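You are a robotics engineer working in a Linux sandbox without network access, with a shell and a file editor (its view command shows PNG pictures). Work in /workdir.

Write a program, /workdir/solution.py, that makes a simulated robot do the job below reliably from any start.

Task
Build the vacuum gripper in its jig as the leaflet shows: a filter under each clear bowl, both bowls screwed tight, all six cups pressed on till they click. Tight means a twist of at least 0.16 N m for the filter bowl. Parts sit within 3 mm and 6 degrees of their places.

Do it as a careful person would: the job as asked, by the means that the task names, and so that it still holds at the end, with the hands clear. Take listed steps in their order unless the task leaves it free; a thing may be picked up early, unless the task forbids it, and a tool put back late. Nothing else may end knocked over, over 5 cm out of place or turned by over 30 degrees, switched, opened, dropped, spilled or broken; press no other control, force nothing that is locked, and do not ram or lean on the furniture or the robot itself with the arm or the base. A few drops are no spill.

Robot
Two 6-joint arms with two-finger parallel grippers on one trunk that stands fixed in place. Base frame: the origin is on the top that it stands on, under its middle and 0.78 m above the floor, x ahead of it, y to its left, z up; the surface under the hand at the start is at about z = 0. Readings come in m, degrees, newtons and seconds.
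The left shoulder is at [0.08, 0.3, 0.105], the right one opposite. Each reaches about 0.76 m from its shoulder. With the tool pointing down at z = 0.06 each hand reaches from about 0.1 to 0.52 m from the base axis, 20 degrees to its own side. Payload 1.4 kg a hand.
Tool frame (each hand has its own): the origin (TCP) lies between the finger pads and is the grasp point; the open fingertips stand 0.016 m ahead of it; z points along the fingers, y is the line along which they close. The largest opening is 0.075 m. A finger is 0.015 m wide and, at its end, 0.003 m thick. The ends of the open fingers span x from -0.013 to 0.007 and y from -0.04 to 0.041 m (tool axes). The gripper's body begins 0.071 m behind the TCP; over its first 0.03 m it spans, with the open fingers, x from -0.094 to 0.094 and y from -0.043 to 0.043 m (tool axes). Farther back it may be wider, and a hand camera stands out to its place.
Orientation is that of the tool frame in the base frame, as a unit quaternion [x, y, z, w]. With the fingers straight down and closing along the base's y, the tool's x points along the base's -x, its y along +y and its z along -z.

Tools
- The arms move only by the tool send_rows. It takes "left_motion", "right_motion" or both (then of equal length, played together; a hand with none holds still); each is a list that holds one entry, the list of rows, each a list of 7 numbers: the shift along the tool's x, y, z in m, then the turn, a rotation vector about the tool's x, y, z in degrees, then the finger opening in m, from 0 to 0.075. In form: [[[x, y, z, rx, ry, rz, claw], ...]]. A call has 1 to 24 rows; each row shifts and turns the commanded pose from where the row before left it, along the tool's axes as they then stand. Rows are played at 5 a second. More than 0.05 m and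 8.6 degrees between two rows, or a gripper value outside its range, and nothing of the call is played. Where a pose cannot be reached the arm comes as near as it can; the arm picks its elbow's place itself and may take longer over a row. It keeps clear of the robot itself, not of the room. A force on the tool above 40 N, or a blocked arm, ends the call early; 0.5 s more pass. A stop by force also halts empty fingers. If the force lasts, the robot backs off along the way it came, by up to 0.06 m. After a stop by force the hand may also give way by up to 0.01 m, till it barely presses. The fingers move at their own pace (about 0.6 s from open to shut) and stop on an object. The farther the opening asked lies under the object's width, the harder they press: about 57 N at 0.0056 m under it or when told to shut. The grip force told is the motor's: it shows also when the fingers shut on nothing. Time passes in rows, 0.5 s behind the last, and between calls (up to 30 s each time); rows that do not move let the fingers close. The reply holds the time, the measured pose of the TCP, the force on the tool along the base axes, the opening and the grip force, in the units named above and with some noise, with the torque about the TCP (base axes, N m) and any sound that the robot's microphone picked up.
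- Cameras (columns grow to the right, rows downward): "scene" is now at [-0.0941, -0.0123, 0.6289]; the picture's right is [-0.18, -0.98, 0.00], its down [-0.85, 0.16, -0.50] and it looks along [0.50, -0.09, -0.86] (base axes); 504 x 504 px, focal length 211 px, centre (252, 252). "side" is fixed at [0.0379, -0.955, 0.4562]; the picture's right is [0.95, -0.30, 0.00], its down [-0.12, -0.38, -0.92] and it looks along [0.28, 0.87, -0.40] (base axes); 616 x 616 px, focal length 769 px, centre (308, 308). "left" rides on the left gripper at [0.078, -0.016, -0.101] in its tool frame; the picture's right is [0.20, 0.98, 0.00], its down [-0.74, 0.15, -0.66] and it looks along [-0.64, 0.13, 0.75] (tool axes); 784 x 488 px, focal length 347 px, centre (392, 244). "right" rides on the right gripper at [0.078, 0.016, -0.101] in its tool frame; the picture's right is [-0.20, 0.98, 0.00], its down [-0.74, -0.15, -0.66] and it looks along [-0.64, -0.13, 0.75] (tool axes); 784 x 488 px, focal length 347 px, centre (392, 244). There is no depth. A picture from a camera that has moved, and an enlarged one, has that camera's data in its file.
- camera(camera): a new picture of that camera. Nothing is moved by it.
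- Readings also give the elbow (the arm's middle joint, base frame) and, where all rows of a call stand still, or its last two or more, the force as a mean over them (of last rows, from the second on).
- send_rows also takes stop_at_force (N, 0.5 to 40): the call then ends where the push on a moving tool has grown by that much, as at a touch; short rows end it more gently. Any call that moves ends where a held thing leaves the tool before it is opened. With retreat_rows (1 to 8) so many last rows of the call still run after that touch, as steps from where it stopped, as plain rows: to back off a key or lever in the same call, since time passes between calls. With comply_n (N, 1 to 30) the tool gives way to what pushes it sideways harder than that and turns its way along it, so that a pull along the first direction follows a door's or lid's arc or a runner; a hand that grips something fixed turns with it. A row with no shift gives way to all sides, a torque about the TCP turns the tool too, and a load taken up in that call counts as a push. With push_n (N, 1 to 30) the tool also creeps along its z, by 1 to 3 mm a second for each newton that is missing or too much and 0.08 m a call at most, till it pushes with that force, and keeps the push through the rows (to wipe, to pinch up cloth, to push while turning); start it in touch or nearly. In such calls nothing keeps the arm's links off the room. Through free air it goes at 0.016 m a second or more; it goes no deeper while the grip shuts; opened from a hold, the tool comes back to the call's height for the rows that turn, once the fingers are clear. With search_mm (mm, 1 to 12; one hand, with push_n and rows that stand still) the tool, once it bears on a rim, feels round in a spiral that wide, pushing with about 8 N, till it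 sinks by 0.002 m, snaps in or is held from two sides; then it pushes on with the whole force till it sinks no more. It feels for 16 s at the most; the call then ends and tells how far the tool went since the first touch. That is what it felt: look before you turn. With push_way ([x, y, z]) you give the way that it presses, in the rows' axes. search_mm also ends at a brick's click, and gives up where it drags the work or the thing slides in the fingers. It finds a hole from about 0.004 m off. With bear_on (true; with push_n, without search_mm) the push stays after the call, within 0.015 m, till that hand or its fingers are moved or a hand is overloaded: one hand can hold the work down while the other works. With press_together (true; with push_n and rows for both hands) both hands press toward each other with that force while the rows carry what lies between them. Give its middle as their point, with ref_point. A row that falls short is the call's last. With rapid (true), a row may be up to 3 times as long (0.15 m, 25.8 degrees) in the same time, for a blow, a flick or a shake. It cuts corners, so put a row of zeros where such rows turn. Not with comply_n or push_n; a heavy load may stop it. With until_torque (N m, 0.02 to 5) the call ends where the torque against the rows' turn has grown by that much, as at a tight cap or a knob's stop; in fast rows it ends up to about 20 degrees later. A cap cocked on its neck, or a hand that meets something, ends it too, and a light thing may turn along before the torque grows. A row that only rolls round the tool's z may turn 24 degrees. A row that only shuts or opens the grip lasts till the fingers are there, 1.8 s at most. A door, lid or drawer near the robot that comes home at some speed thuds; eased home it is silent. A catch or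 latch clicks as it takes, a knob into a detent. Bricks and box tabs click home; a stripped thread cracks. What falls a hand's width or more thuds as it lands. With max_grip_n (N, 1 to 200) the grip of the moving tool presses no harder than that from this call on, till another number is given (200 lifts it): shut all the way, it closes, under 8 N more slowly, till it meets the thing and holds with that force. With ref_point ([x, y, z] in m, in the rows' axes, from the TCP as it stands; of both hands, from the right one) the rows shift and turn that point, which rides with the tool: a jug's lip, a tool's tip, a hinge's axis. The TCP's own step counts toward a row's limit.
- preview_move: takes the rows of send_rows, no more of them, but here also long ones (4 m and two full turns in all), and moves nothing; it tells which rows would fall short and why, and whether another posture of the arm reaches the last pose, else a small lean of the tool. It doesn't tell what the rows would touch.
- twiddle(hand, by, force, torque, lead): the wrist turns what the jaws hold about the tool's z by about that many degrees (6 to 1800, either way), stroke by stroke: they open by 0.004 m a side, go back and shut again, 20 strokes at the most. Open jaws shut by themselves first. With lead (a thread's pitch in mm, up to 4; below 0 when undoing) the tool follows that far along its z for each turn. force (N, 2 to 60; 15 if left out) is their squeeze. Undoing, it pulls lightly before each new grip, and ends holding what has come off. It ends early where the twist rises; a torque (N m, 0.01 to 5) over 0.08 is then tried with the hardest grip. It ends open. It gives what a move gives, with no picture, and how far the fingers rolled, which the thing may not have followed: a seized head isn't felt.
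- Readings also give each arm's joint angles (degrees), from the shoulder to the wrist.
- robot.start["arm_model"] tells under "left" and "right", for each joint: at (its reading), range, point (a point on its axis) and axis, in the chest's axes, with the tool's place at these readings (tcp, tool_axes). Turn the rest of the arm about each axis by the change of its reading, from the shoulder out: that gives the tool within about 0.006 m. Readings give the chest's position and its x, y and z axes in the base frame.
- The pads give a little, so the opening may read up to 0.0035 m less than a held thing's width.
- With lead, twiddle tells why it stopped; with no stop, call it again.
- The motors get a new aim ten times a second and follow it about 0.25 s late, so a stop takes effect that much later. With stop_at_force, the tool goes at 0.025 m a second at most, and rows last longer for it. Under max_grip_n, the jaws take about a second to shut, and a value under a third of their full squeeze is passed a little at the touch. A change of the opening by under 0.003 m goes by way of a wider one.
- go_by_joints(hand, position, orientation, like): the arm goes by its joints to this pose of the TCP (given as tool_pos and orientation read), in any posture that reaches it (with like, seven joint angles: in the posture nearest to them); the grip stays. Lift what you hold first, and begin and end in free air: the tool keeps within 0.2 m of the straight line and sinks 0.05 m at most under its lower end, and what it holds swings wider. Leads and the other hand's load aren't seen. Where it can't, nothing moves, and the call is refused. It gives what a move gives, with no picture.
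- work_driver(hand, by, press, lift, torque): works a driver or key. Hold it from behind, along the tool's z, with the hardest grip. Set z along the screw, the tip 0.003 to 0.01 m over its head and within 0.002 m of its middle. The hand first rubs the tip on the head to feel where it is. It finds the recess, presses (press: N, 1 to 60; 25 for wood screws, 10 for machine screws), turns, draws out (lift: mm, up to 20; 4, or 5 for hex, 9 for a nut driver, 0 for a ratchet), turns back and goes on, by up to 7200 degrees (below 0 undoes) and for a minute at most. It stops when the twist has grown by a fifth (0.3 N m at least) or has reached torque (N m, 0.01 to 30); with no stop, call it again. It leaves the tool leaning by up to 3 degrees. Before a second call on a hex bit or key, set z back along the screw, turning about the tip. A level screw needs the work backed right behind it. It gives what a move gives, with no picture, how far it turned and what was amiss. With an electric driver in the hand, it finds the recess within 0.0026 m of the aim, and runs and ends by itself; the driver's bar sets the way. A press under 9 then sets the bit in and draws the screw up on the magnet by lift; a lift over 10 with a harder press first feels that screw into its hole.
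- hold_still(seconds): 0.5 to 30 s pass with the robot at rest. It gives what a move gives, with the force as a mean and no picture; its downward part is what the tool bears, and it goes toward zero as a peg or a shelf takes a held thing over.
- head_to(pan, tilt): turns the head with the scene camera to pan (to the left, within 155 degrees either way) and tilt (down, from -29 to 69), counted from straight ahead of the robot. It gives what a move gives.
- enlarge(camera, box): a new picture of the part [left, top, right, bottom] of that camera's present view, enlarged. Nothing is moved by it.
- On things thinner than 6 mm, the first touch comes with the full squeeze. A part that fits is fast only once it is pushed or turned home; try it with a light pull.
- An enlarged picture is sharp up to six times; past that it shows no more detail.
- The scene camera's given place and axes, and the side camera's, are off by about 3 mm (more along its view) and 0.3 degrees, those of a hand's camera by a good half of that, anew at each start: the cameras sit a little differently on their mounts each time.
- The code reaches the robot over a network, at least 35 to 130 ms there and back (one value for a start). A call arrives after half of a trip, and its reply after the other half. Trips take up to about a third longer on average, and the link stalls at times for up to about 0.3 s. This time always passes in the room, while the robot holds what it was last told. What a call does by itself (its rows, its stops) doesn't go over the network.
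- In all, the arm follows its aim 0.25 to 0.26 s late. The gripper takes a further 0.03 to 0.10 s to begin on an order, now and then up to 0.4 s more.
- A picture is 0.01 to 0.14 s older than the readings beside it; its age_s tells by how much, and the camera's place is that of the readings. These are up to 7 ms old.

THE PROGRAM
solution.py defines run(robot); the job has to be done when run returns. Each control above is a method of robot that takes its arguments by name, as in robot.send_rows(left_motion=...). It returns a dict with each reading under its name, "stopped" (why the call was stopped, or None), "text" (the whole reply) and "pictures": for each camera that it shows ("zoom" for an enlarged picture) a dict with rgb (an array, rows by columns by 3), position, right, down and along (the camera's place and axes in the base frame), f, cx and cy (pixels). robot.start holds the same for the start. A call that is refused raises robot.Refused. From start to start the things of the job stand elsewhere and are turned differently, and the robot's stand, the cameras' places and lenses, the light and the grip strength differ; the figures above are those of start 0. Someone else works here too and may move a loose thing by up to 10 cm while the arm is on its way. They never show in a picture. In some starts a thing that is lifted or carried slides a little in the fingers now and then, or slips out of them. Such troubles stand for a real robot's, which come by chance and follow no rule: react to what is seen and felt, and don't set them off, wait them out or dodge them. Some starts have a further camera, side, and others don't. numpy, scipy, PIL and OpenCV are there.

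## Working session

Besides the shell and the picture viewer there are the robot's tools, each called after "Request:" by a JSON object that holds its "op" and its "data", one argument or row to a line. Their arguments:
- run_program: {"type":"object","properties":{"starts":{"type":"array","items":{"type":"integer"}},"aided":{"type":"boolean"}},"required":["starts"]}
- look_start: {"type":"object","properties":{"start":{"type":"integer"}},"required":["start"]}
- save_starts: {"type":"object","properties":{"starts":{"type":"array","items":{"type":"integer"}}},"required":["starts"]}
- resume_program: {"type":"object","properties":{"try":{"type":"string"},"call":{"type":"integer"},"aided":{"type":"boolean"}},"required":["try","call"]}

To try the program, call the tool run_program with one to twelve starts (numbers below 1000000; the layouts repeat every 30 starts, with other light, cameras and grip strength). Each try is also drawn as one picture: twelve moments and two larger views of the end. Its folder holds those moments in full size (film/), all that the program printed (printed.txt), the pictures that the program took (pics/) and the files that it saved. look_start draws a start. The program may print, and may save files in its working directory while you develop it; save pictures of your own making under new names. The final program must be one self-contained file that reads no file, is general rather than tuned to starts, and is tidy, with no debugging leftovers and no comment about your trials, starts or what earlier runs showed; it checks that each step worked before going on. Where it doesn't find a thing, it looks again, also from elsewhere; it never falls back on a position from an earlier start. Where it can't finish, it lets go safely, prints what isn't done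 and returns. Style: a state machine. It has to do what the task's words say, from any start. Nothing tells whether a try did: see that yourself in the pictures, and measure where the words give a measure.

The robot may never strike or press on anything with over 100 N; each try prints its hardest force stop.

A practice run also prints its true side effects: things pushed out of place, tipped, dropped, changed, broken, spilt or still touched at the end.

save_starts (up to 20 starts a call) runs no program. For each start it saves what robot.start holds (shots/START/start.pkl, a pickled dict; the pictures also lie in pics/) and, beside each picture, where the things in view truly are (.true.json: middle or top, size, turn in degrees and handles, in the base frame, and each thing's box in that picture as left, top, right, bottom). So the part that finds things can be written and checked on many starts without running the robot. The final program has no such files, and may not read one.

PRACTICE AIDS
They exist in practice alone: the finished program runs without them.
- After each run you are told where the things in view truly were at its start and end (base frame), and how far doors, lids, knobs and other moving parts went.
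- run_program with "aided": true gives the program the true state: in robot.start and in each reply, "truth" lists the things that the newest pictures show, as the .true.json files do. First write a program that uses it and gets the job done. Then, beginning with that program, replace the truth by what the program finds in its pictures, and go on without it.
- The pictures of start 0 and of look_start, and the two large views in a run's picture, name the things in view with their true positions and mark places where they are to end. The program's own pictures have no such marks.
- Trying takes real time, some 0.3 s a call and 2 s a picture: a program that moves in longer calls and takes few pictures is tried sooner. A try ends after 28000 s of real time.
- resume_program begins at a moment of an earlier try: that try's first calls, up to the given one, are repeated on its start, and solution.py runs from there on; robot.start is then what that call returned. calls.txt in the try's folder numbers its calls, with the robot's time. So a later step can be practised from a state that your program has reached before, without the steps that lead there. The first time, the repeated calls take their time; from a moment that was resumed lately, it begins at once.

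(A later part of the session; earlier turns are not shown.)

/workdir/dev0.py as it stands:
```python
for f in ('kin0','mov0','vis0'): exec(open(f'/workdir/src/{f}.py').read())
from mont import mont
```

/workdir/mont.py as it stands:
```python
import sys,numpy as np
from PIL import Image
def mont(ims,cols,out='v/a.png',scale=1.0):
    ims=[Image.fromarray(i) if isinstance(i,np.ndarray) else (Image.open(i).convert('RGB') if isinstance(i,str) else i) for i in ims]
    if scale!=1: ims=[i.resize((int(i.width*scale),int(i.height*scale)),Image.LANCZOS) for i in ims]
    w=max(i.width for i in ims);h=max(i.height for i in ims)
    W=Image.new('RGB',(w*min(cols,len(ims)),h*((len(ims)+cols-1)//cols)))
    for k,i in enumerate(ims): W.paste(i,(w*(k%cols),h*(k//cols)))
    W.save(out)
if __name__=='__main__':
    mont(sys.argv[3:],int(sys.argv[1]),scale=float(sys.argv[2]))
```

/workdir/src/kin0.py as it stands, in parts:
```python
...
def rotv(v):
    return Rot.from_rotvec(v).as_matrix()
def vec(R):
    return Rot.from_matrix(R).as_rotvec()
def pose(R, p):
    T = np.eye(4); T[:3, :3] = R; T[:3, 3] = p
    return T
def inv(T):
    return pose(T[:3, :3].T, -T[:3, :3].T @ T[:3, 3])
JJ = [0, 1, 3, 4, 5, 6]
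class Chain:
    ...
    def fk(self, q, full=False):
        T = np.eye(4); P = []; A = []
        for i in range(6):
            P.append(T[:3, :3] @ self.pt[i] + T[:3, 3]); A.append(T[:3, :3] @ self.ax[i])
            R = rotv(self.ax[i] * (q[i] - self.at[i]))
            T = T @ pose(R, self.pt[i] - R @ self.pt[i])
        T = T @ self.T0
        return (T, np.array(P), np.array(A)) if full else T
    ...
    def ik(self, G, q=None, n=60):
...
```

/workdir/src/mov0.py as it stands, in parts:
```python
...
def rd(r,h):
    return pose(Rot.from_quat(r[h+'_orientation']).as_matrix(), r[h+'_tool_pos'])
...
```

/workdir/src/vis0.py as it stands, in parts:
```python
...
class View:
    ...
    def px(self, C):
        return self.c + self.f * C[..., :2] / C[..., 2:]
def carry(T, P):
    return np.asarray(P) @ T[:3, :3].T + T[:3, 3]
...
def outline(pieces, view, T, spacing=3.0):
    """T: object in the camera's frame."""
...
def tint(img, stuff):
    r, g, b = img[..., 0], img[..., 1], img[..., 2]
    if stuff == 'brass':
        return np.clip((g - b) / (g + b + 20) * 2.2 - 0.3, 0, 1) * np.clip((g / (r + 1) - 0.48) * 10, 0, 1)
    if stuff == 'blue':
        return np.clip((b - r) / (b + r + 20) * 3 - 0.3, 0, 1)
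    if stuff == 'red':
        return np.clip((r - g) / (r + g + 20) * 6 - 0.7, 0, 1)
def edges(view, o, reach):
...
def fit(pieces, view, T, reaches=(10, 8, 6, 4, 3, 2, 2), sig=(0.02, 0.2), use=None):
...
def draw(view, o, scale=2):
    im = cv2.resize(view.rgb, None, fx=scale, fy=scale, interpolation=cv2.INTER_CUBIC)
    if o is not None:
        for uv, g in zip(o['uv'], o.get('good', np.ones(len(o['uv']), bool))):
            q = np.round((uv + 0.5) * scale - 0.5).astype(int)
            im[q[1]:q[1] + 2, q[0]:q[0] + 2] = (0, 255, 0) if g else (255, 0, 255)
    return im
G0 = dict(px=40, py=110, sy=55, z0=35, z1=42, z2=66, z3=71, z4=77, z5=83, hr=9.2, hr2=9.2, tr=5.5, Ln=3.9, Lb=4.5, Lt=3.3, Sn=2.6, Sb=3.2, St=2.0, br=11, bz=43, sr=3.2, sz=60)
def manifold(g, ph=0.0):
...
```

View /workdir/v/a.png

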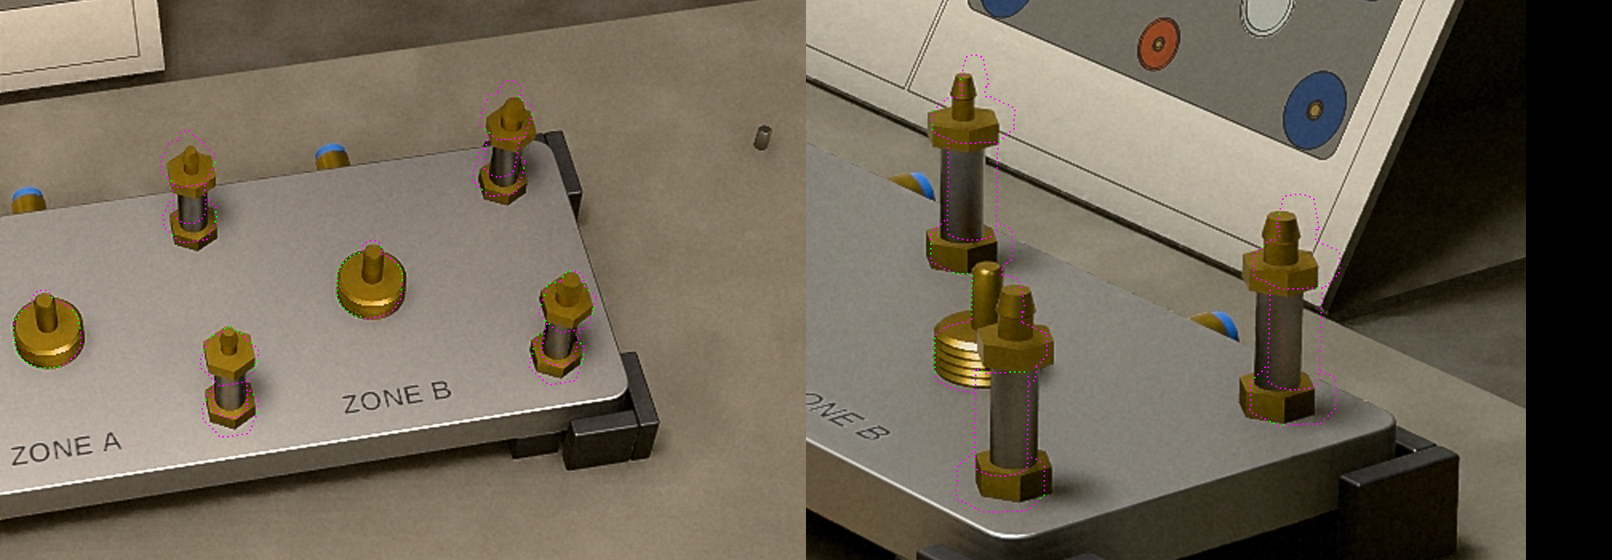

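```bash
cd /workdir; cat >> dev0.py <<'EOF'
def bundle(make,g,free,items,reaches,use=None,verbose=True):
    """items: list of dict(v=view,T=obj in cam,sig=(pos,rot), scale)"""
    g=dict(g)
    for it in items: it.setdefault('T0',it['T'].copy())
    for reach in reaches:
        ps=make(g);n=len(free);N=n+6*len(items);H=np.zeros((N,N));b=np.zeros(N)
        alt=[]
        for k in free:
            g2=dict(g);g2[k]+=0.01;alt.append(make(g2))
        tot=0;good=0;rr=[]
        for m,it in enumerate(items):
            v,T=it['v'],it['T'];o=outline(ps,v,T)
            off,w=edges(v,o,reach*it.get('scale',1))
            if use: w=w*np.isin(o['stuff'],use)
            w=w*(w>0.12)
            C=carry(T,o['P'])
            gg=v.f/C[:,2:]*np.c_[o['n'],-(o['n']*C[:,:2]).sum(1)/C[:,2]]@T[:3,:3]
            J=np.zeros((len(C),N));J[:,n+6*m:n+6*m+6]=np.c_[gg,np.cross(o['P'],gg)]
            a,bb,t=o['how'][:,0].astype(int),o['how'][:,1].astype(int),o['how'][:,2:]
            base=np.cumsum([0]+[len(p.v) for p in ps])[o['idx']]
            for j,p2 in enumerate(alt):
                V=np.vstack([p.v for p in p2]);P2=V[base+a]*(1-t)+V[base+bb]*t
                J[:,j]=((P2-o['P'])*gg).sum(1)/0.01
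            k=max(0.6,reach*0.4*it.get('scale',1));W=w/(1+(off/k)**2)/k**2
            H+=J.T@(J*W[:,None]);b+=J.T@(W*off)
            D=inv(T)@it['T0'];e0=np.r_[D[:3,3],vec(D[:3,:3])];sg=it['sig'];sg=np.repeat(sg,3) if len(sg)==2 else np.array(sg);Pr=np.diag(1/sg**2)*4
            sl=slice(n+6*m,n+6*m+6);H[sl,sl]+=Pr;b[sl]+=Pr@e0
            o['good']=(w>0)&(np.abs(off)<1);it['o']=o;rr.append(off[w>0])
        H[:n,:n]+=np.eye(n)*1.0
        d=np.linalg.solve(H,b)
        for j,k in enumerate(free): g[k]+=d[j]
        for m,it in enumerate(items):
            x=d[n+6*m:n+6*m+6];it['T']=it['T']@pose(rotv(x[3:]),x[:3])
    if verbose: print('mad',[round(float(np.median(np.abs(r))),2) for r in rr]);print({k:round(float(g[k]),2) for k in g})
    return g
EOF
cat > t2.py <<'EOF'
from dev0 import *
L=pickle.load(open('runs/005_start9/log.pkl','rb'))['log']
M=pose(np.eye(3),[0.32,-0.07,0])
items=[]
for l in [l for l in L if l['tag']=='man']+[l for l in L if l['tag']=='side'][:2]:
    v=View(l['pic']);items.append(dict(v=v,T=inv(v.T)@M,sig=(0.001,0.001),scale=1 if l['tag']=='man' else 2))
g=dict(G0);g.update(px=37,hr=8.7,hr2=8.7)
g=bundle(manifold,g,['px','py','sy'],items,[14,12,10,10,8,8,8],['brass'])
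g=bundle(manifold,g,[k for k in g if k not in('z5','tr')],items,[8,8,6,6,6,5,5,4,4,3,3,3,2,2,2],['brass'])
for it in items: print((it['v'].T@it['T'])[:3,3])
mont([draw(items[0]['v'],items[0]['o'])[200:900],draw(items[2]['v'],items[2]['o'])[200:900,300:1200]],2,scale=0.8)
EOF
python3 t2.py
```

```text
mad [1.23, 0.95, 4.67, 7.01]
{'px': 36.35, 'py': 108.69, 'sy': 54.32, 'z0': 35.0, 'z1': 42.0, 'z2': 66.0, 'z3': 71.0, 'z4': 77.0, 'z5': 83.0, 'hr': 8.7, 'hr2': 8.7, 'tr': 5.5, 'Ln': 3.9, 'Lb': 4.5, 'Lt': 3.3, 'Sn': 2.6, 'Sb': 3.2, 'St': 2.0, 'br': 11.0, 'bz': 43.0, 'sr': 3.2, 'sz': 60.0}
mad [0.18, 0.17, 0.69, 0.8]
{'px': 36.35, 'py': 109.24, 'sy': 54.66, 'z0': 34.02, 'z1': 39.33, 'z2': 62.86, 'z3': 67.82, 'z4': 76.73, 'z5': 83.0, 'hr': 8.76, 'hr2': 8.6, 'tr': 5.5, 'Ln': 3.61, 'Lb': 3.56, 'Lt': -0.15, 'Sn': 2.47, 'Sb': 2.25, 'St': 0.2, 'br': 11.45, 'bz': 43.13, 'sr': 3.56, 'sz': 56.44}
[ 0.3162 -0.072  -0.0011]
[ 0.3164 -0.0719 -0.0013]
[ 0.3162 -0.0659  0.0012]
[ 0.3163 -0.0661  0.0012]
```

View /workdir/v/a.png

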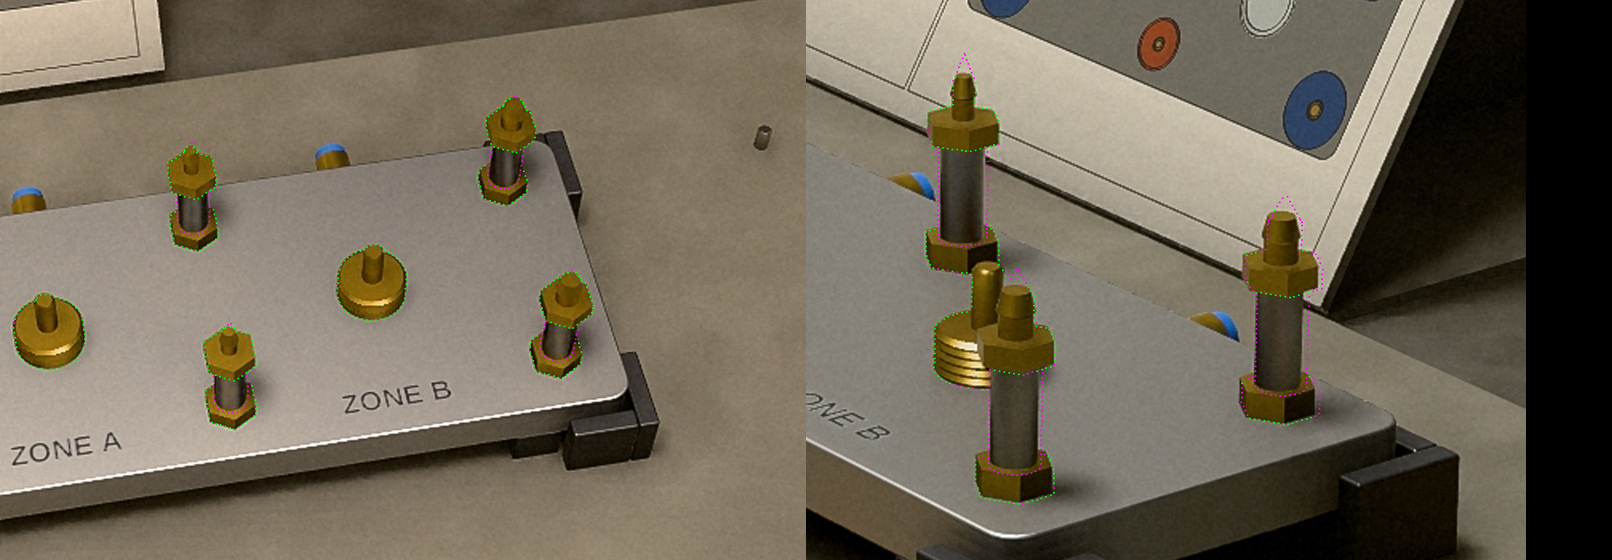

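```bash
cd /workdir; cat >> src/vis0.py <<'EOF'
def seek(pieces, view, T, pivot, sig, stuff='brass', n=3000, rng=np.random.default_rng(0)):
    """Random search for the pose (object in camera) that lays the pieces of that stuff on its colour."""
    P = np.array([p.v.mean(0) for p in pieces if p.stuff == stuff])
    C = carry(T, P) - pivot
    small = cv2.resize(tint(view.img, stuff), None, fx=0.5, fy=0.5, interpolation=cv2.INTER_AREA)
    size = view.f * 0.007 / np.linalg.norm(C + pivot, axis=1).min() * 0.5
    sig = np.repeat(sig, 3)
    X = rng.normal(size=(n, 6))
    for k, blur in enumerate((1.3, 1.0, 0.7, 0.5, 0.4, 0.3)):
        m = cv2.GaussianBlur(small, (0, 0), blur * size)
        D = X * sig
        Q = np.einsum('nij,pj->npi', Rot.from_rotvec(D[:, 3:]).as_matrix(), C) + pivot + D[:, None, :3]
        Q[..., 2] = np.maximum(Q[..., 2], 0.01)
        uv = ((view.px(Q) + 0.5) * 0.5 - 0.5).astype(np.float32)
        sc = np.sqrt(cv2.remap(m, uv[..., 0], uv[..., 1], cv2.INTER_LINEAR) + 0.01).sum(1) - 0.03 * (X ** 2).sum(1)
        top = X[np.argsort(-sc)[:n // 30]]
        X = np.repeat(top, 30, 0) + rng.normal(size=(n, 6)) * 0.35 * 0.65 ** k
        X[::30] = top
    d = top[0] * sig; R = rotv(d[3:])
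    return pose(R, pivot - R @ pivot + d[:3]) @ T
EOF
cat > t2.py <<'EOF'
from dev0 import *
import time
L=pickle.load(open('runs/005_start9/log.pkl','rb'))['log']
M=pose(np.eye(3),[0.32,-0.07,0])
items=[]
for l in [l for l in L if l['tag']=='man']+[l for l in L if l['tag']=='side'][:2]:
    v=View(l['pic']);items.append(dict(v=v,T=inv(v.T)@M,sig=(0.004,0.002),scale=1 if l['tag']=='man' else 2))
g=dict(G0);g.update(px=36.3,hr=8.7,hr2=8.7,z0=38,z1=43.5,z2=67,z3=72,z4=77,Ln=3.4,Lb=4.1,Lt=3,Sn=2.3,Sb=2.9,St=1.9,br=11.4,bz=47,sr=3.5,sz=61)
ps=manifold(g)
for it in items:
    v=it['v'];it['T0']=it['T'].copy();it['T']=seek(ps,v,it['T'],it['T'][:3,3],(0.004,0.003))
cl=[l for l in L if l['tag']=='close']
ims=[]
for l in [l for l in L if l['tag']=='cal'][::3]+cl[:1]:
    v=View(l['pic']);T=inv(v.T)@M;h=l['cam']
    t=time.time()
    T=seek(ps,v,T,carry(inv(v.T),l['r'][h+'_tool_pos']),(0.007,0.05))
    T,o=fit(ps,v,T,use=['brass'])
    print(h,round(time.time()-t,2),o['good'].sum(),round(o['good'].sum()/(o['stuff']=='brass').sum(),2))
    if o['good'].sum()>150: items.append(dict(v=v,T=T,sig=(1,1)))
    ims.append(draw(v,o,1))
for l in cl[1:4]:
    items.append(dict(v=View(l['pic']),T=T,sig=(1,1),scale=2))
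g=bundle(manifold,g,[k for k in g if k not in('z5','py')],items,[4,4,3,3,3,3,2,2,2,2,2,2],['brass'])
for it in items[:4]: print((it['v'].T@it['T'])[:3,3])
mont([draw(it['v'],it['o'],1) for it in items[-2:]]+ims[:2],2)
EOF
python3 t2.py
```

```text
right 0.11 258 0.87
right 0.12 299 0.7
right 0.11 326 0.88
right 0.1 336 0.91
right 0.11 218 0.63
right 0.1 241 0.66
right 0.11 454 0.91
right 0.09 198 0.93
right 0.1 158 0.52
left 0.11 334 0.85
left 0.11 348 0.82
left 0.11 384 0.95
left 0.11 394 0.9
left 0.09 326 0.9
left 0.1 350 0.93
left 0.1 388 0.93
left 0.08 179 0.85
left 0.1 421 0.89
right 0.1 337 0.84
mad [0.13, 0.16, 0.75, 0.62, 0.27, 0.21, 0.27, 0.17, 0.24, 0.2, 0.2, 0.17, 0.28, 0.15, 0.15, 0.15, 0.13, 0.15, 0.15, 0.18, 0.17, 0.14, 0.25, 0.33, 0.35, 0.31]
{'px': 36.63, 'py': 110.0, 'sy': 55.0, 'z0': 38.5, 'z1': 44.29, 'z2': 67.72, 'z3': 72.82, 'z4': 79.88, 'z5': 83.0, 'hr': 8.7, 'hr2': 8.64, 'tr': 5.5, 'Ln': 3.93, 'Lb': 3.84, 'Lt': 2.96, 'Sn': 2.64, 'Sb': 2.6, 'St': 1.72, 'br': 11.47, 'bz': 47.79, 'sr': 3.41, 'sz': 61.77}
[ 0.3183 -0.0722 -0.0089]
[ 0.3185 -0.0723 -0.0091]
[ 0.3184 -0.0625 -0.005 ]
[ 0.3166 -0.065  -0.0038]
```

View /workdir/v/a.png

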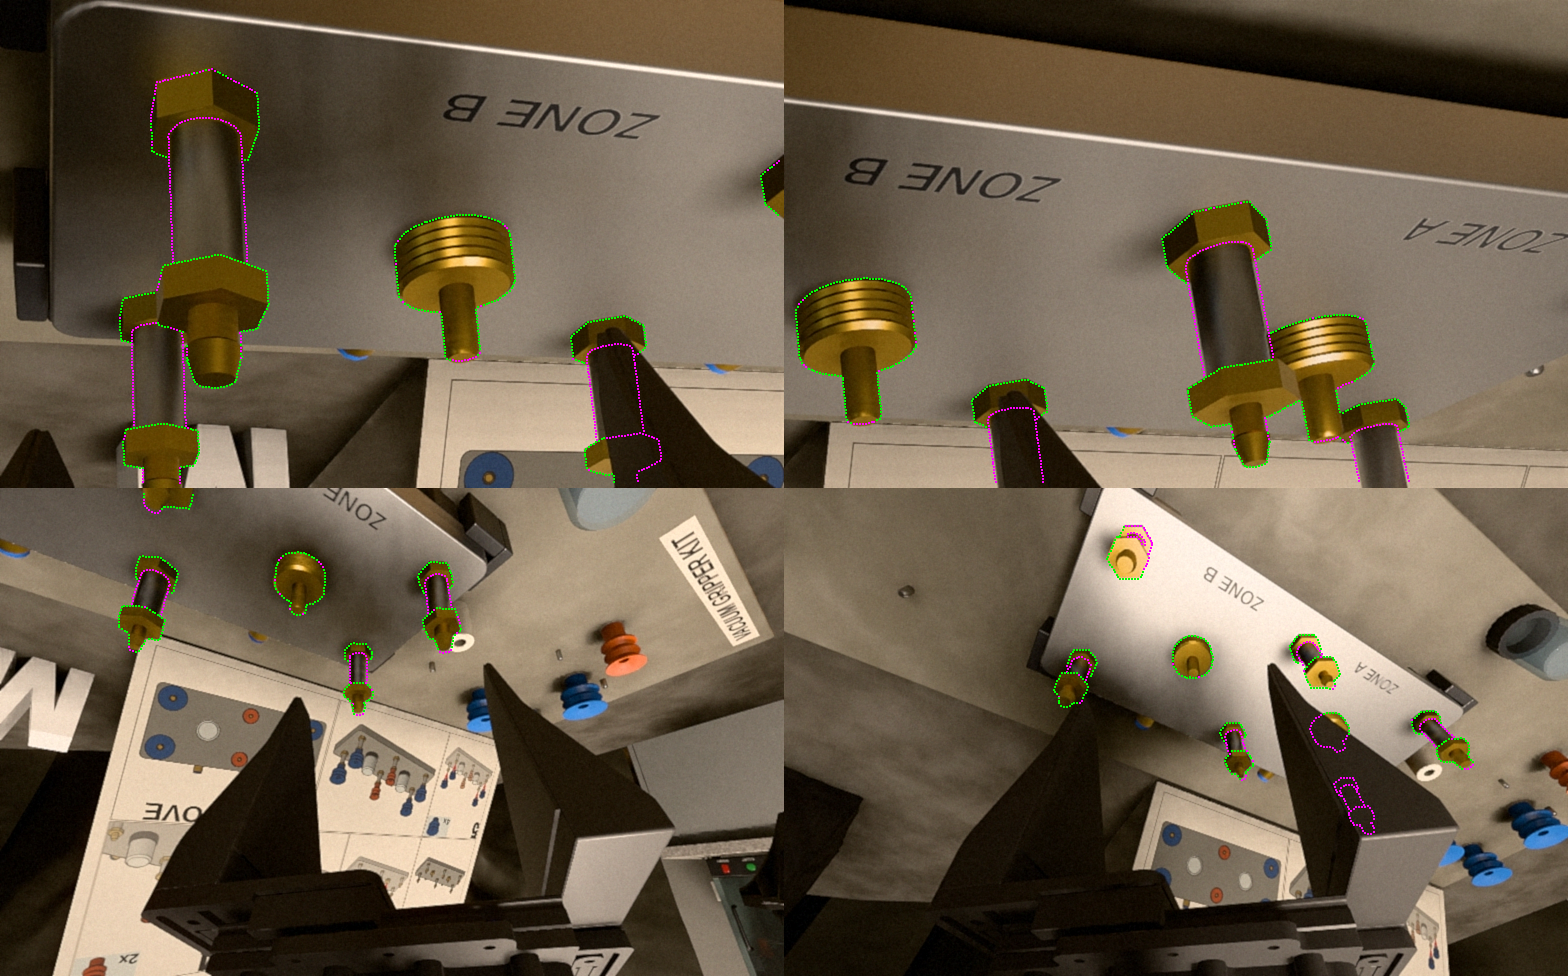

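```bash
cd /workdir; cat >> dev0.py <<'EOF'
G1=dict(px=36.65,py=110,sy=55,z0=38.5,z1=44.3,z2=67.7,z3=72.8,z4=78,z5=83,hr=8.68,hr2=8.66,tr=5.5,Ln=3.5,Lb=4.2,Lt=3,Sn=2.3,Sb=2.9,St=1.8,br=11.47,bz=47.8,sr=3.45,sz=62)
EOF
cat > t3.py <<'EOF'
from dev0 import *
D=pickle.load(open('runs/005_start9/log.pkl','rb'));L=D['log']
M=pose(np.eye(3),[0.32,-0.07,-0.004])
ps=manifold(G1)
out=[]
for l in [l for l in L if l['tag'] in('cal','hyst')]:
    v=View(l['pic']);T=inv(v.T)@M;h=l['cam']
    T=seek(ps,v,T,carry(inv(v.T),l['r'][h+'_tool_pos']),(0.007,0.05))
    T,o=fit(ps,v,T,use=['brass'])
    R=rd(l['r'],h);X=inv(R)@v.T
    true=M@inv(T)@inv(X)
    sd=np.sqrt(np.diag(np.linalg.inv(o['H'])))*0.4
    out.append(dict(h=h,tag=l['tag'],true=true,read=R,X=X,q=l['r'][h+'_joint angles'],cmd=l['cmd'][h],n=o['good'].sum(),H=o['H'],T=T,F=l['r'][h+'_wrist_force']))
    print(h[0],l['tag'][0],np.round(l['r'][h+'_joint angles']).astype(int)[JJ],((true[:3,3]-R[:3,3])*1000).round(1),np.degrees(vec(R[:3,:3].T@true[:3,:3])).round(1),o['good'].sum(),'cmd',((R[:3,3]-l['cmd'][h][:3,3])*1000).round(1))
pickle.dump(dict(out=out,model=D['start']['arm_model']),open('cal9.pkl','wb'))
print(out[0]['X'],out[-1]['X'])
EOF
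python3 t3.py | awk 'NR<=30 || (NR>38 && NR<56) || NR>74'
```

```text
r c [57 11 94 48 96 12] [  8.8 -13.1  -6.9] [ 0.6  2.5 -4.3] 276 cmd [-0.2 -3.5  1.4]
r c [ 46   4 104  49  95  12] [  5.4 -12.2  -5.9] [ 0.4  2.5 -4.2] 433 cmd [ 0.7  4.  -0. ]
r c [ 51  20  80  66  86 -20] [ 11.8 -12.9  -2.3] [-0.8  2.3 -3.6] 216 cmd [ 1.2 -2.4  1.7]
r c [35 15 88 77 90 -3] [ 7.2 -9.8  1.3] [-0.5  2.1 -3.7] 302 cmd [ 0.9  2.4 -1. ]
r h [35 15 89 77 90 -3] [ 6.6 -9.9  1.4] [-0.4  2.2 -3.7] 301 cmd [ 0.2  1.5 -1.7]
r h [35 14 89 77 90 -2] [ 6.2 -9.4  1.9] [-0.4  2.1 -3.8] 297 cmd [-2.4 -0.5 -1.7]
r h [35 15 88 77 90 -2] [ 6.1 -9.3  1.6] [-0.4  2.1 -3.8] 301 cmd [0.7 2.2 1.4]
r h [34 15 89 77 90 -3] [  6.7 -10.    1.7] [-0.5  2.1 -3.6] 298 cmd [-0.1 -0.6 -0.5]
r c [ 34   0  99  71  82 -33] [  6.8 -10.9  -1.5] [-1.2  1.8 -3.7] 289 cmd [ 0.3  0.4 -0.2]
r c [ 48  23  80  80  92 -43] [13.  -9.6  0.8] [-1.5  1.3 -3.7] 255 cmd [-0.9  0.4  2. ]
r c [ 32  -3 104  57  80 -25] [  5.9 -11.1  -4.8] [-1.   2.  -3.7] 344 cmd [-0.4  0.8 -1.8]
r c [ 30   6  94  68  87 -14] [  4.7 -10.1  -1.3] [-0.7  2.  -3.9] 304 cmd [-2.1  1.2  0.8]
r h [ 30   6  93  68  87 -14] [  5.2 -10.8  -1.6] [-0.8  2.1 -3.7] 312 cmd [ 1.3  1.7 -0.1]
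r h [ 30   6  94  68  87 -14] [  4.7 -10.7  -1.7] [-0.8  2.  -3.7] 305 cmd [-1.6  0.3 -1.6]
r h [ 30   6  93  68  87 -13] [  4.7 -10.2  -1.5] [-0.8  2.  -3.8] 310 cmd [-0.3  1.8  0.5]
r h [ 30   6  93  68  87 -14] [  5.5 -11.1  -1.4] [-0.8  2.1 -3.6] 306 cmd [0.2 0.8 0.5]
r c [ 52  10  95  53  86 -11] [ 10.1 -13.7  -4.9] [-0.3  2.5 -3.7] 259 cmd [-0.  -4.3  2.1]
r c [ 52  25  73  68 110  54] [ 4.5 -8.1 -4.1] [ 1.9  1.5 -4.9] 358 cmd [-0.8  0.4 -0. ]
r c [36 17 82 70 97 33] [ 3.2 -8.1 -1.3] [ 1.2  2.1 -4.1] 337 cmd [ 1.8  0.9 -4.1]
r c [ 48  29  62  79 106  59] [ 4.5 -6.9 -2.1] [ 2.   1.4 -4.5] 359 cmd [-1.  -0.7  1.9]
r h [ 48  30  61  80 106  59] [ 4.9 -7.3 -2.6] [ 2.1  1.5 -4.5] 348 cmd [0.6 2.3 2.2]
r c [ 35  17  81  79  89 -26] [  7.9 -10.    0.5] [-1.   1.9 -3.7] 224 cmd [ 1.3  1.6 -1.6]
r c [ 46   0 105  61 109  52] [ 2.1 -9.4 -4.4] [ 1.8  1.6 -4.6] 425 cmd [ 0.4  1.  -1.1]
r c [ 32   6  98  74  90 -33] [  7.1 -10.3   1.2] [-1.3  1.8 -3.8] 239 cmd [ 0.2  0.8 -0.5]
r c [37 24 72 85 90  4] [ 8.2 -9.6  2.7] [-0.1  2.2 -3.6] 258 cmd [-0.3 -0.6  0.5]
r h [37 25 71 85 90  4] [ 8.1 -9.6  2.3] [-0.1  2.2 -3.6] 256 cmd [ 1.3  0.7 -0.7]
r c [ 43  25  68  77  88 -16] [  9.6 -11.8   0.3] [-0.4  2.5 -3.5] 196 cmd [-0.1 -3.1  1.4]
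r c [56 27 70 71 97 31] [  7.7 -10.8  -2.5] [ 1.3  2.2 -4.2] 381 cmd [-1.4 -1.9  2.6]
r c [46 22 76 76 96 45] [ 5.  -8.5 -0.8] [ 1.7  1.7 -4.1] 485 cmd [ 1.3  2.8 -1.1]
r c [ 36   2 102  53  83 -16] [  5.5 -11.3  -5. ] [-0.6  2.3 -3.8] 358 cmd [ 0.2  0.9 -1.3]
l c [ 54  17  86  51 101  21] [ 0.3  7.4 -7.8] [-1.7  0.8 -0.4] 445 cmd [ 0.9  0.8 -2.5]
l c [ 52  19  84  66  87 -19] [ 1.8 10.2 -3.9] [-1.   1.8 -0.8] 341 cmd [0.1 0.8 0.6]
l c [ 56   7  96  52 107  32] [-0.1  6.8 -7.3] [-1.9  0.5 -0.3] 437 cmd [ 0.4  0.9 -1.8]
l c [ 52  21  82  61  83 -24] [ 2.3 10.6 -5.3] [-0.8  1.9 -0.9] 400 cmd [-1.4 -0.5  0.8]
l h [ 52  21  81  62  83 -24] [ 3.3 11.1 -5.7] [-0.8  2.  -1. ] 374 cmd [ 1.7 -1.9  0.4]
l h [ 52  21  82  62  83 -24] [ 2.9 10.9 -5.5] [-0.8  2.  -1. ] 397 cmd [ 0.1  0.  -2.2]
l h [ 52  21  82  62  83 -24] [ 2.8 11.1 -5.4] [-0.8  2.  -0.9] 402 cmd [-0.6  1.7 -4.1]
l h [ 52  21  81  62  83 -24] [ 2.9 11.1 -5.8] [-0.8  2.  -0.9] 385 cmd [ 0.9 -1.1  0.5]
l c [ 52  21  81  63  85 -16] [ 2.6 10.9 -5.6] [-0.9  1.8 -1. ] 359 cmd [ 1.7 -0.8 -4.8]
l c [ 56  20  80  66 115  59] [ 0.9  3.9 -6.2] [-1.7 -0.6 -0.3] 277 cmd [-0.8  0.3  0.3]
l c [ 63  26  75  65 115  57] [ 0.9  3.7 -7.7] [-2.  -0.5 -0.2] 506 cmd [0.3 4.1 2.3]
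l c [47 19 77 74 99 40] [-0.4  4.2 -4. ] [-1.9  0.  -0.6] 399 cmd [ 2.  -1.2 -4.8]
l h [47 19 77 74 99 39] [-0.5  4.5 -4. ] [-1.9  0.1 -0.6] 390 cmd [ 2.5 -0.3 -3.9]
l h [47 18 78 74 99 39] [-0.2  4.8 -3.7] [-1.9  0.  -0.7] 400 cmd [-0.5  1.2 -2.9]
l h [47 18 77 74 99 39] [-0.2  4.8 -3.5] [-1.9  0.  -0.6] 394 cmd [ 0.   1.2 -0.9]
l h [47 19 76 74 99 39] [-0.4  4.4 -3.7] [-1.9  0.  -0.6] 372 cmd [ 2.4 -0.9  2.1]
l c [ 44  19  84  61  80 -31] [ 1.7 10.6 -4.2] [-0.6  1.9 -0.9] 327 cmd [-0.7 -0.3  4. ]
l c [ 53  31  64  74  89 -10] [ 3.2 10.  -4.3] [-1.3  1.7 -1.1] 314 cmd [2.2 0.3 2.7]
l c [50 29 65 77 95 32] [-0.9  3.6 -4. ] [-1.9  0.4 -0.5] 448 cmd [-0.1 -4.3 -4.2]
[[-0.2017 -0.7393 -0.6425  0.078 ]
 [ 0.9794 -0.154  -0.1303  0.0168]
 [-0.0026 -0.6555  0.7552 -0.1008]
 [ 0.      0.      0.      1.    ]] [[ 0.2039 -0.7395 -0.6415  0.0764]
 [ 0.979   0.1531  0.1347 -0.0147]
 [-0.0013 -0.6555  0.7552 -0.1005]
 [ 0.      0.      0.      1.    ]]
```

```bash
cd /workdir; cat > t4.py <<'EOF'
from dev0 import *
from scipy.optimize import least_squares
D=pickle.load(open('cal9.pkl','rb'));M0=pose(np.eye(3),[0.32,-0.07,-0.004])
for h in ('right','left'):
    ch=Chain(D['model'][h],np.array([0,0,0.1049]))
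    O=[o for o in D['out'] if o['h']==h]
    for o in O:
        o['qq']=ch.ik(o['read'],np.radians(np.array(o['q'])[JJ]))[0]
        T,P,A=ch.fk(o['qq'],True)
        coms=[(P[1]+P[2])/2,(P[2]+P[3])/2,(P[3]+P[4])/2,P[5]];ms=[1.4,1.0,0.8,1.0]
        o['tau']=np.array([sum(m*A[j]@np.cross(c-P[j],[0,0,-9.81]) for k,(c,m) in enumerate(zip(coms,ms)) if k>=min(j-1,3)) for j in range(6)])
    Xn=O[0]['X']
    def res(x,mode):
        r=[]
        for o in O:
            q=o['qq']+x[:6]+(x[12:18]*o['tau'] if 'f' in mode else 0)+(x[24:30]*(o['qq']-ch.at) if 's' in mode else 0)
            Tt=ch.fk(q)
            C=Tt@Xn@(pose(rotv(x[9:12]),x[6:9]) if 'c' in mode else np.eye(4))
            M=M0@(pose(rotv(x[21:24]),x[18:21]) if 'm' in mode else pose(np.eye(3),[0,0,x[20]]))
            meas=M@inv(o['T'])@inv(Xn);pred=C@inv(Xn)
            r.append(np.r_[(meas[:3,3]-pred[:3,3])*1000,np.degrees(vec(meas[:3,:3]@pred[:3,:3].T))*3])
        return np.r_[np.concatenate(r),x/np.r_[[.05]*6,[.002]*3,[.004]*3,[.01]*6,[.005]*3,[.005]*3,[.02]*6]*0.3]
    for mode in ('','c','cf','cs','cfm','cfms'):
        s=least_squares(res,np.zeros(30),args=(mode,),loss='soft_l1')
        r=s.fun[:-30].reshape(-1,6);x=s.x
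        print(h,mode,'rms',np.sqrt((r**2).mean(0)).round(2)/[1,1,1,3,3,3],'off',np.degrees(x[:6]).round(2),'cam',(x[6:9]*1000).round(1),np.degrees(x[9:12]).round(2))
        print('      flex',np.degrees(x[12:18]).round(2),'M',(x[18:21]*1000).round(1),np.degrees(x[21:24]).round(2),'scale',x[24:30].round(3))
EOF
python3 t4.py
```

```text
right  rms [1.98   2.09   1.95   0.22   0.1833 0.1633] off [-1.54  1.66  1.47 -0.89 -0.18 -5.31] cam [0. 0. 0.] [0. 0. 0.]
      flex [0. 0. 0. 0. 0. 0.] M [  0.    0.  -14.5] [0. 0. 0.] scale [0. 0. 0. 0. 0. 0.]
right c rms [0.93   1.12   2.02   0.2333 0.18   0.1633] off [-1.62  2.2   0.37 -0.59 -0.14 -5.35] cam [ 0.   4.5 -8.1] [ 0.29  0.04 -0.01]
      flex [0. 0. 0. 0. 0. 0.] M [ 0.   0.  -4.6] [0. 0. 0.] scale [0. 0. 0. 0. 0. 0.]
right cf rms [0.82   1.07   0.63   0.35   0.1667 0.1667] off [-1.64  3.39 -6.83  0.01 -0.27 -5.38] cam [-0.1  2.3 -6.8] [ 0.32 -0.05 -0.08]
      flex [ 0.   -0.13  1.09 -0.46 -1.32  0.  ] M [ 0.   0.  -4.9] [0. 0. 0.] scale [0. 0. 0. 0. 0. 0.]
right cs rms [0.76   0.9    0.75   0.35   0.2267 0.1667] off [-1.07  2.24  0.05 -0.65 -0.28 -5.36] cam [ -0.2   4.7 -10.4] [ 0.31 -0.07 -0.09]
      flex [-0.  0.  0.  0. -0.  0.] M [-0.  -0.  -3.4] [ 0. -0.  0.] scale [-0.014 -0.026  0.002  0.004  0.02  -0.004]
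right cfm rms [0.57 0.68 0.35 0.17 0.08 0.14] off [-0.78  0.68 -0.3   0.5  -0.43 -4.42] cam [-0.8  0.5 -6.1] [ 0.12 -0.1  -0.09]
      flex [-0.    0.    0.31  0.22  0.63  0.  ] M [-14.1  -3.4  -5.4] [-0.26  0.76 -0.1 ] scale [0. 0. 0. 0. 0. 0.]
right cfms rms [0.43   0.47   0.29   0.1533 0.08   0.14  ] off [-0.61 -0.01 -0.03  1.27 -0.53 -4.13] cam [-0.7 -1.1 -4.9] [ 0.03 -0.14 -0.13]
      flex [-0.    0.1   0.09  1.62  0.04  0.  ] M [-16.2  -2.3  -4. ] [-0.26  0.88 -0.12] scale [ 0.002  0.005  0.022  0.032 -0.009 -0.001]
left  rms [1.41   3.55   1.38   0.1167 0.1567 0.1633] off [-0.13  0.24  2.29 -1.13  1.36  0.69] cam [0. 0. 0.] [0. 0. 0.]
      flex [0. 0. 0. 0. 0. 0.] M [ 0.   0.  -6.7] [0. 0. 0.] scale [0. 0. 0. 0. 0. 0.]
left c rms [0.76   0.76   0.78   0.1333 0.1233 0.16  ] off [-0.71  1.32  0.8  -0.64  1.52  0.19] cam [-0.7 -4.2 -5.8] [-0.02 -0.32 -0.23]
      flex [0. 0. 0. 0. 0. 0.] M [ 0.   0.  -7.2] [0. 0. 0.] scale [0. 0. 0. 0. 0. 0.]
left cf rms [0.72   0.74   0.55   0.17   0.0933 0.16  ] off [-0.7   1.2  -3.92 -0.03  1.51  0.2 ] cam [-0.6 -5.2 -4.8] [-0.09 -0.31 -0.22]
      flex [ 0.    0.01  0.69 -0.2   0.79  0.  ] M [ 0.   0.  -6.4] [0. 0. 0.] scale [0. 0. 0. 0. 0. 0.]
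left cs rms [0.8    0.75   0.58   0.1667 0.13   0.1533] off [-0.7   1.47 -0.16  0.35  1.53  0.17] cam [-0.8 -4.5 -5.5] [-0.17 -0.37 -0.25]
      flex [ 0.  0. -0. -0. -0. -0.] M [-0. -0. -4.] [0. 0. 0.] scale [-0.001  0.006  0.01   0.003 -0.007  0.001]
left cfm rms [0.52   0.58   0.37   0.0667 0.0733 0.1333] off [ 0.11 -0.46  0.02 -0.22  0.86  1.27] cam [-0.5 -5.1 -4.8] [-0.08 -0.01  0.02]
      flex [-0.    0.06  0.27  0.34  0.14  0.  ] M [-10.9  -0.2  -5. ] [-0.16  0.66  0.2 ] scale [0. 0. 0. 0. 0. 0.]
left cfms rms [0.53   0.44   0.26   0.07   0.0733 0.13  ] off [ 0.18 -0.18  0.74  0.51  0.82  1.35] cam [-0.7 -5.5 -4.5] [-0.11 -0.    0.03]
      flex [ 0.    0.07 -0.04  1.33 -0.03  0.  ] M [-11.2  -1.1  -2.3] [-0.13  0.73  0.21] scale [-0.     0.015  0.02   0.019 -0.002 -0.   ]
```

```bash
cd /workdir; cat >> dev0.py <<'EOF'
import json,glob
def truth(s):
    T={}
    for f in glob.glob(f'/workdir/shots/{s%30}/pics/*.true.json'):
        for t in json.load(open(f))['things']: T[(t['name'],tuple(t['centre']))]=t
    return list(T.values())
def man_at(s):
    c=[t for t in truth(s) if t['name']=='gripper leaflet'][0]['centre']
    return np.array([0.27 if c[0]<0.52 else 0.32,round((c[1]-0.205+0.02)/0.05)*0.05-0.02,0])
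def upsample(pic,k):
    p=dict(pic);p['rgb']=cv2.resize(pic['rgb'],None,fx=k,fy=k,interpolation=cv2.INTER_CUBIC)
    for a in('f','cx','cy'): p[a]=pic[a]*k
    return p
EOF
cat > t5.py <<'EOF'
from dev0 import *
ps=manifold(G1)
R={'scene':[],'side':[]}
for s in range(30):
    d=pickle.load(open(f'shots/{s}/start.pkl','rb'))
    M=pose(np.eye(3),man_at(s))
    for cam,k in (('scene',4),('side',2)):
        v=View(upsample(d['pictures'][cam],k));T=inv(v.T)@M
        T=seek(ps,v,T,T[:3,3],(0.005,0.003))
        T,o=fit(ps,v,T,(5,4,4,3,3,3,3,3),sig=(0.02,0.003),use=['brass'])
        if o is None or o['good'].sum()<130: continue
        e=(v.T@T)[:3,3]-M[:3,3];u=M[:3,3]+[0,0,0.055]-v.T[:3,3];D=np.linalg.norm(u);u/=D
        R[cam].append(np.r_[e*1000,u,D])
for cam in R:
    A=np.array(R[cam]);print(cam,len(A),np.median(A,0),A.std(0))
A=np.array(R['scene'])
for A in (np.array(R['scene']),np.array(R['scene']+R['side'])):
    J=np.concatenate([np.c_[a[3:6]*a[6]*1000,[0,0,1]] for a in A]);y=A[:,:3].ravel()
    from scipy.optimize import least_squares
    print(least_squares(lambda x:J@x-y,[0,0],loss='soft_l1',f_scale=4).x)
EOF
python3 t5.py
```

```text
scene 9 [  3.0201  -2.4676 -14.4092   0.5315  -0.1995  -0.8191   0.7017] [3.9428 2.8186 5.7335 0.0227 0.0508 0.0164 0.016 ]
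side 16 [ 0.1687 11.2054 -8.593   0.2791  0.5857 -0.4182  0.9665] [ 7.2318 13.6379  3.8474  0.4043  0.7479  0.1309  0.1142]
[ 0.0061 -9.852 ]
[ 0.0161 -1.7995]
```

```bash
cd /workdir; cat > t2.py <<'EOF'
from dev0 import *
L=pickle.load(open('runs/005_start9/log.pkl','rb'))['log']
M=pose(np.eye(3),[0.32,-0.07,0])
items=[]
k=108/110
g={a:(b*k if 'z' not in a else 83-(83-b)*k) for a,b in G1.items()}
ps=manifold(g)
cl=[l for l in L if l['tag']=='close']
for l in [l for l in L if l['tag']=='cal'][::2]+cl[:1]:
    v=View(l['pic']);T=inv(v.T)@M;h=l['cam']
    T=seek(ps,v,T,carry(inv(v.T),l['r'][h+'_tool_pos']),(0.007,0.05))
    T,o=fit(ps,v,T,use=['brass'])
    if o['good'].sum()>150: items.append(dict(v=v,T=T,sig=(1,1)))
for l in cl[1:4]:
    items.append(dict(v=View(l['pic']),T=T,sig=(1,1),scale=1.5))
g=bundle(manifold,g,[k for k in g if k not in('z5','py','z4','tr')],items,[2,2,2,2,1.5,1.5,1.5,1.5],['brass'])
EOF
python3 t2.py | tail -1
```

```text
{'px': 35.99, 'py': 108.0, 'sy': 54.03, 'z0': 39.22, 'z1': 44.96, 'z2': 67.96, 'z3': 72.99, 'z4': 78.09, 'z5': 83.0, 'hr': 8.54, 'hr2': 8.48, 'tr': 5.4, 'Ln': 3.88, 'Lb': 4.16, 'Lt': 2.92, 'Sn': 2.46, 'Sb': 3.02, 'St': 1.7, 'br': 11.25, 'bz': 48.39, 'sr': 3.37, 'sz': 62.01}
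```

```bash
cd /workdir; cat >> dev0.py <<'EOF'
G2=dict(px=36,py=108,sy=54,z0=39.1,z1=45,z2=68,z3=73,z4=78,z5=83,hr=8.52,hr2=8.5,tr=5.4,Ln=3.7,Lb=4.2,Lt=2.95,Sn=2.4,Sb=3.0,St=1.7,br=11.25,bz=48.4,sr=3.4,sz=62)
EOF
sed -i 's/manifold(G1)/manifold(G2)/; s/-0.07,-0.004/-0.07,0/' t3.py t4.py t5.py; python3 t3.py >/dev/null; python3 t4.py; python3 t5.py | tail -2
```

```text
right  rms [1.63   2.06   2.07   0.2467 0.19   0.17  ] off [-1.47  2.15 -0.26  0.38 -0.19 -5.23] cam [0. 0. 0.] [0. 0. 0.]
      flex [0. 0. 0. 0. 0. 0.] M [  0.    0.  -11.2] [0. 0. 0.] scale [0. 0. 0. 0. 0. 0.]
right c rms [1.08   1.8    2.04   0.2467 0.18   0.1733] off [-1.57  2.09 -0.66  0.6  -0.18 -5.29] cam [ 0.3  6.4 -5.8] [ 0.28  0.01 -0.04]
      flex [0. 0. 0. 0. 0. 0.] M [ 0.   0.  -1.1] [0. 0. 0.] scale [0. 0. 0. 0. 0. 0.]
right cf rms [0.94   1.7    0.62   0.3633 0.1667 0.1767] off [-1.62  3.31 -8.8   1.47 -0.35 -5.35] cam [ 0.4  4.  -4.8] [ 0.34 -0.1  -0.14]
      flex [-0.   -0.13  1.19 -0.54 -1.77  0.  ] M [ 0.   0.  -0.1] [0. 0. 0.] scale [0. 0. 0. 0. 0. 0.]
right cs rms [0.77   0.94   0.78   0.3467 0.1933 0.24  ] off [-0.46  2.01  0.48 -0.87 -0.27 -5.28] cam [ 0.   7.  -9.4] [ 0.35 -0.06 -0.09]
      flex [-0. -0.  0. -0.  0. -0.] M [-0.   0.  -4.5] [ 0.  0. -0.] scale [-0.028 -0.04  -0.013 -0.001  0.018 -0.005]
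right cfm rms [0.45   0.47   0.32   0.17   0.0967 0.14  ] off [-0.57 -0.51  0.57  2.22 -0.63 -4.18] cam [-0.6  1.5 -4.2] [ 0.1  -0.11 -0.11]
      flex [-0.    0.04  0.03  0.53  0.83 -0.  ] M [-18.8  -4.6   1.3] [-0.13  0.9  -0.1 ] scale [0. 0. 0. 0. 0. 0.]
right cfms rms [0.45   0.46   0.31   0.1667 0.09   0.1167] off [-0.29  0.8  -0.36  1.94 -0.6  -4.13] cam [-0.6  1.3 -4.1] [ 0.08 -0.11 -0.11]
      flex [ 0.   -0.05  0.18  0.66  0.05 -0.  ] M [-17.9  -3.7  -0.9] [-0.18  0.94 -0.12] scale [-0.006  0.013  0.001  0.006 -0.009 -0.002]
left  rms [0.92   2.81   1.08   0.1167 0.16   0.1633] off [-0.23  0.79  0.94 -0.31  1.34  0.62] cam [0. 0. 0.] [0. 0. 0.]
      flex [0. 0. 0. 0. 0. 0.] M [ 0.   0.  -6.1] [0. 0. 0.] scale [0. 0. 0. 0. 0. 0.]
left c rms [0.73   0.92   0.79   0.13   0.1267 0.1567] off [-0.72  1.57 -0.36  0.27  1.49  0.21] cam [-1.4 -2.4 -4.6] [-0.   -0.31 -0.19]
      flex [0. 0. 0. 0. 0. 0.] M [ 0.   0.  -4.7] [0. 0. 0.] scale [0. 0. 0. 0. 0. 0.]
left cf rms [0.68   0.85   0.51   0.1967 0.0967 0.1567] off [-0.7   1.75 -4.01  0.73  1.46  0.22] cam [-1.3 -3.8 -3.6] [-0.07 -0.27 -0.17]
      flex [-0.   -0.01  0.51  0.12  0.42  0.  ] M [ 0.   0.  -4.3] [0. 0. 0.] scale [0. 0. 0. 0. 0. 0.]
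left cs rms [0.75   0.74   0.6    0.1533 0.1133 0.1467] off [ 0.23  1.68 -0.26  0.17  1.53  0.25] cam [-1.  -2.2 -4.7] [-0.17 -0.35 -0.24]
      flex [ 0. -0. -0. -0.  0. -0.] M [-0.  -0.  -5.5] [-0. -0.  0.] scale [-0.017 -0.009 -0.003 -0.003 -0.008  0.001]
left cfm rms [0.55   0.42   0.29   0.0733 0.0833 0.13  ] off [ 0.05 -1.13  1.32  1.03  0.72  1.25] cam [-1.  -3.1 -3.9] [-0.08 -0.03  0.01]
      flex [ 0.    0.07 -0.1   0.82  0.03 -0.  ] M [-13.    2.4   2.4] [-0.33  0.69  0.18] scale [0. 0. 0. 0. 0. 0.]
left cfms rms [0.52   0.41   0.27   0.0667 0.0767 0.1167] off [ 0.8   0.74 -0.05  0.97  0.75  1.37] cam [-0.9 -2.9 -4. ] [-0.09 -0.01  0.03]
      flex [ 0.   -0.06  0.07  0.64 -0.04 -0.  ] M [-12.2   0.5   0.3] [-0.24  0.74  0.21] scale [-0.013  0.016  0.002  0.001 -0.002 -0.   ]
[-0.0103 -9.8626]
[-0.0003 -2.0738]
```

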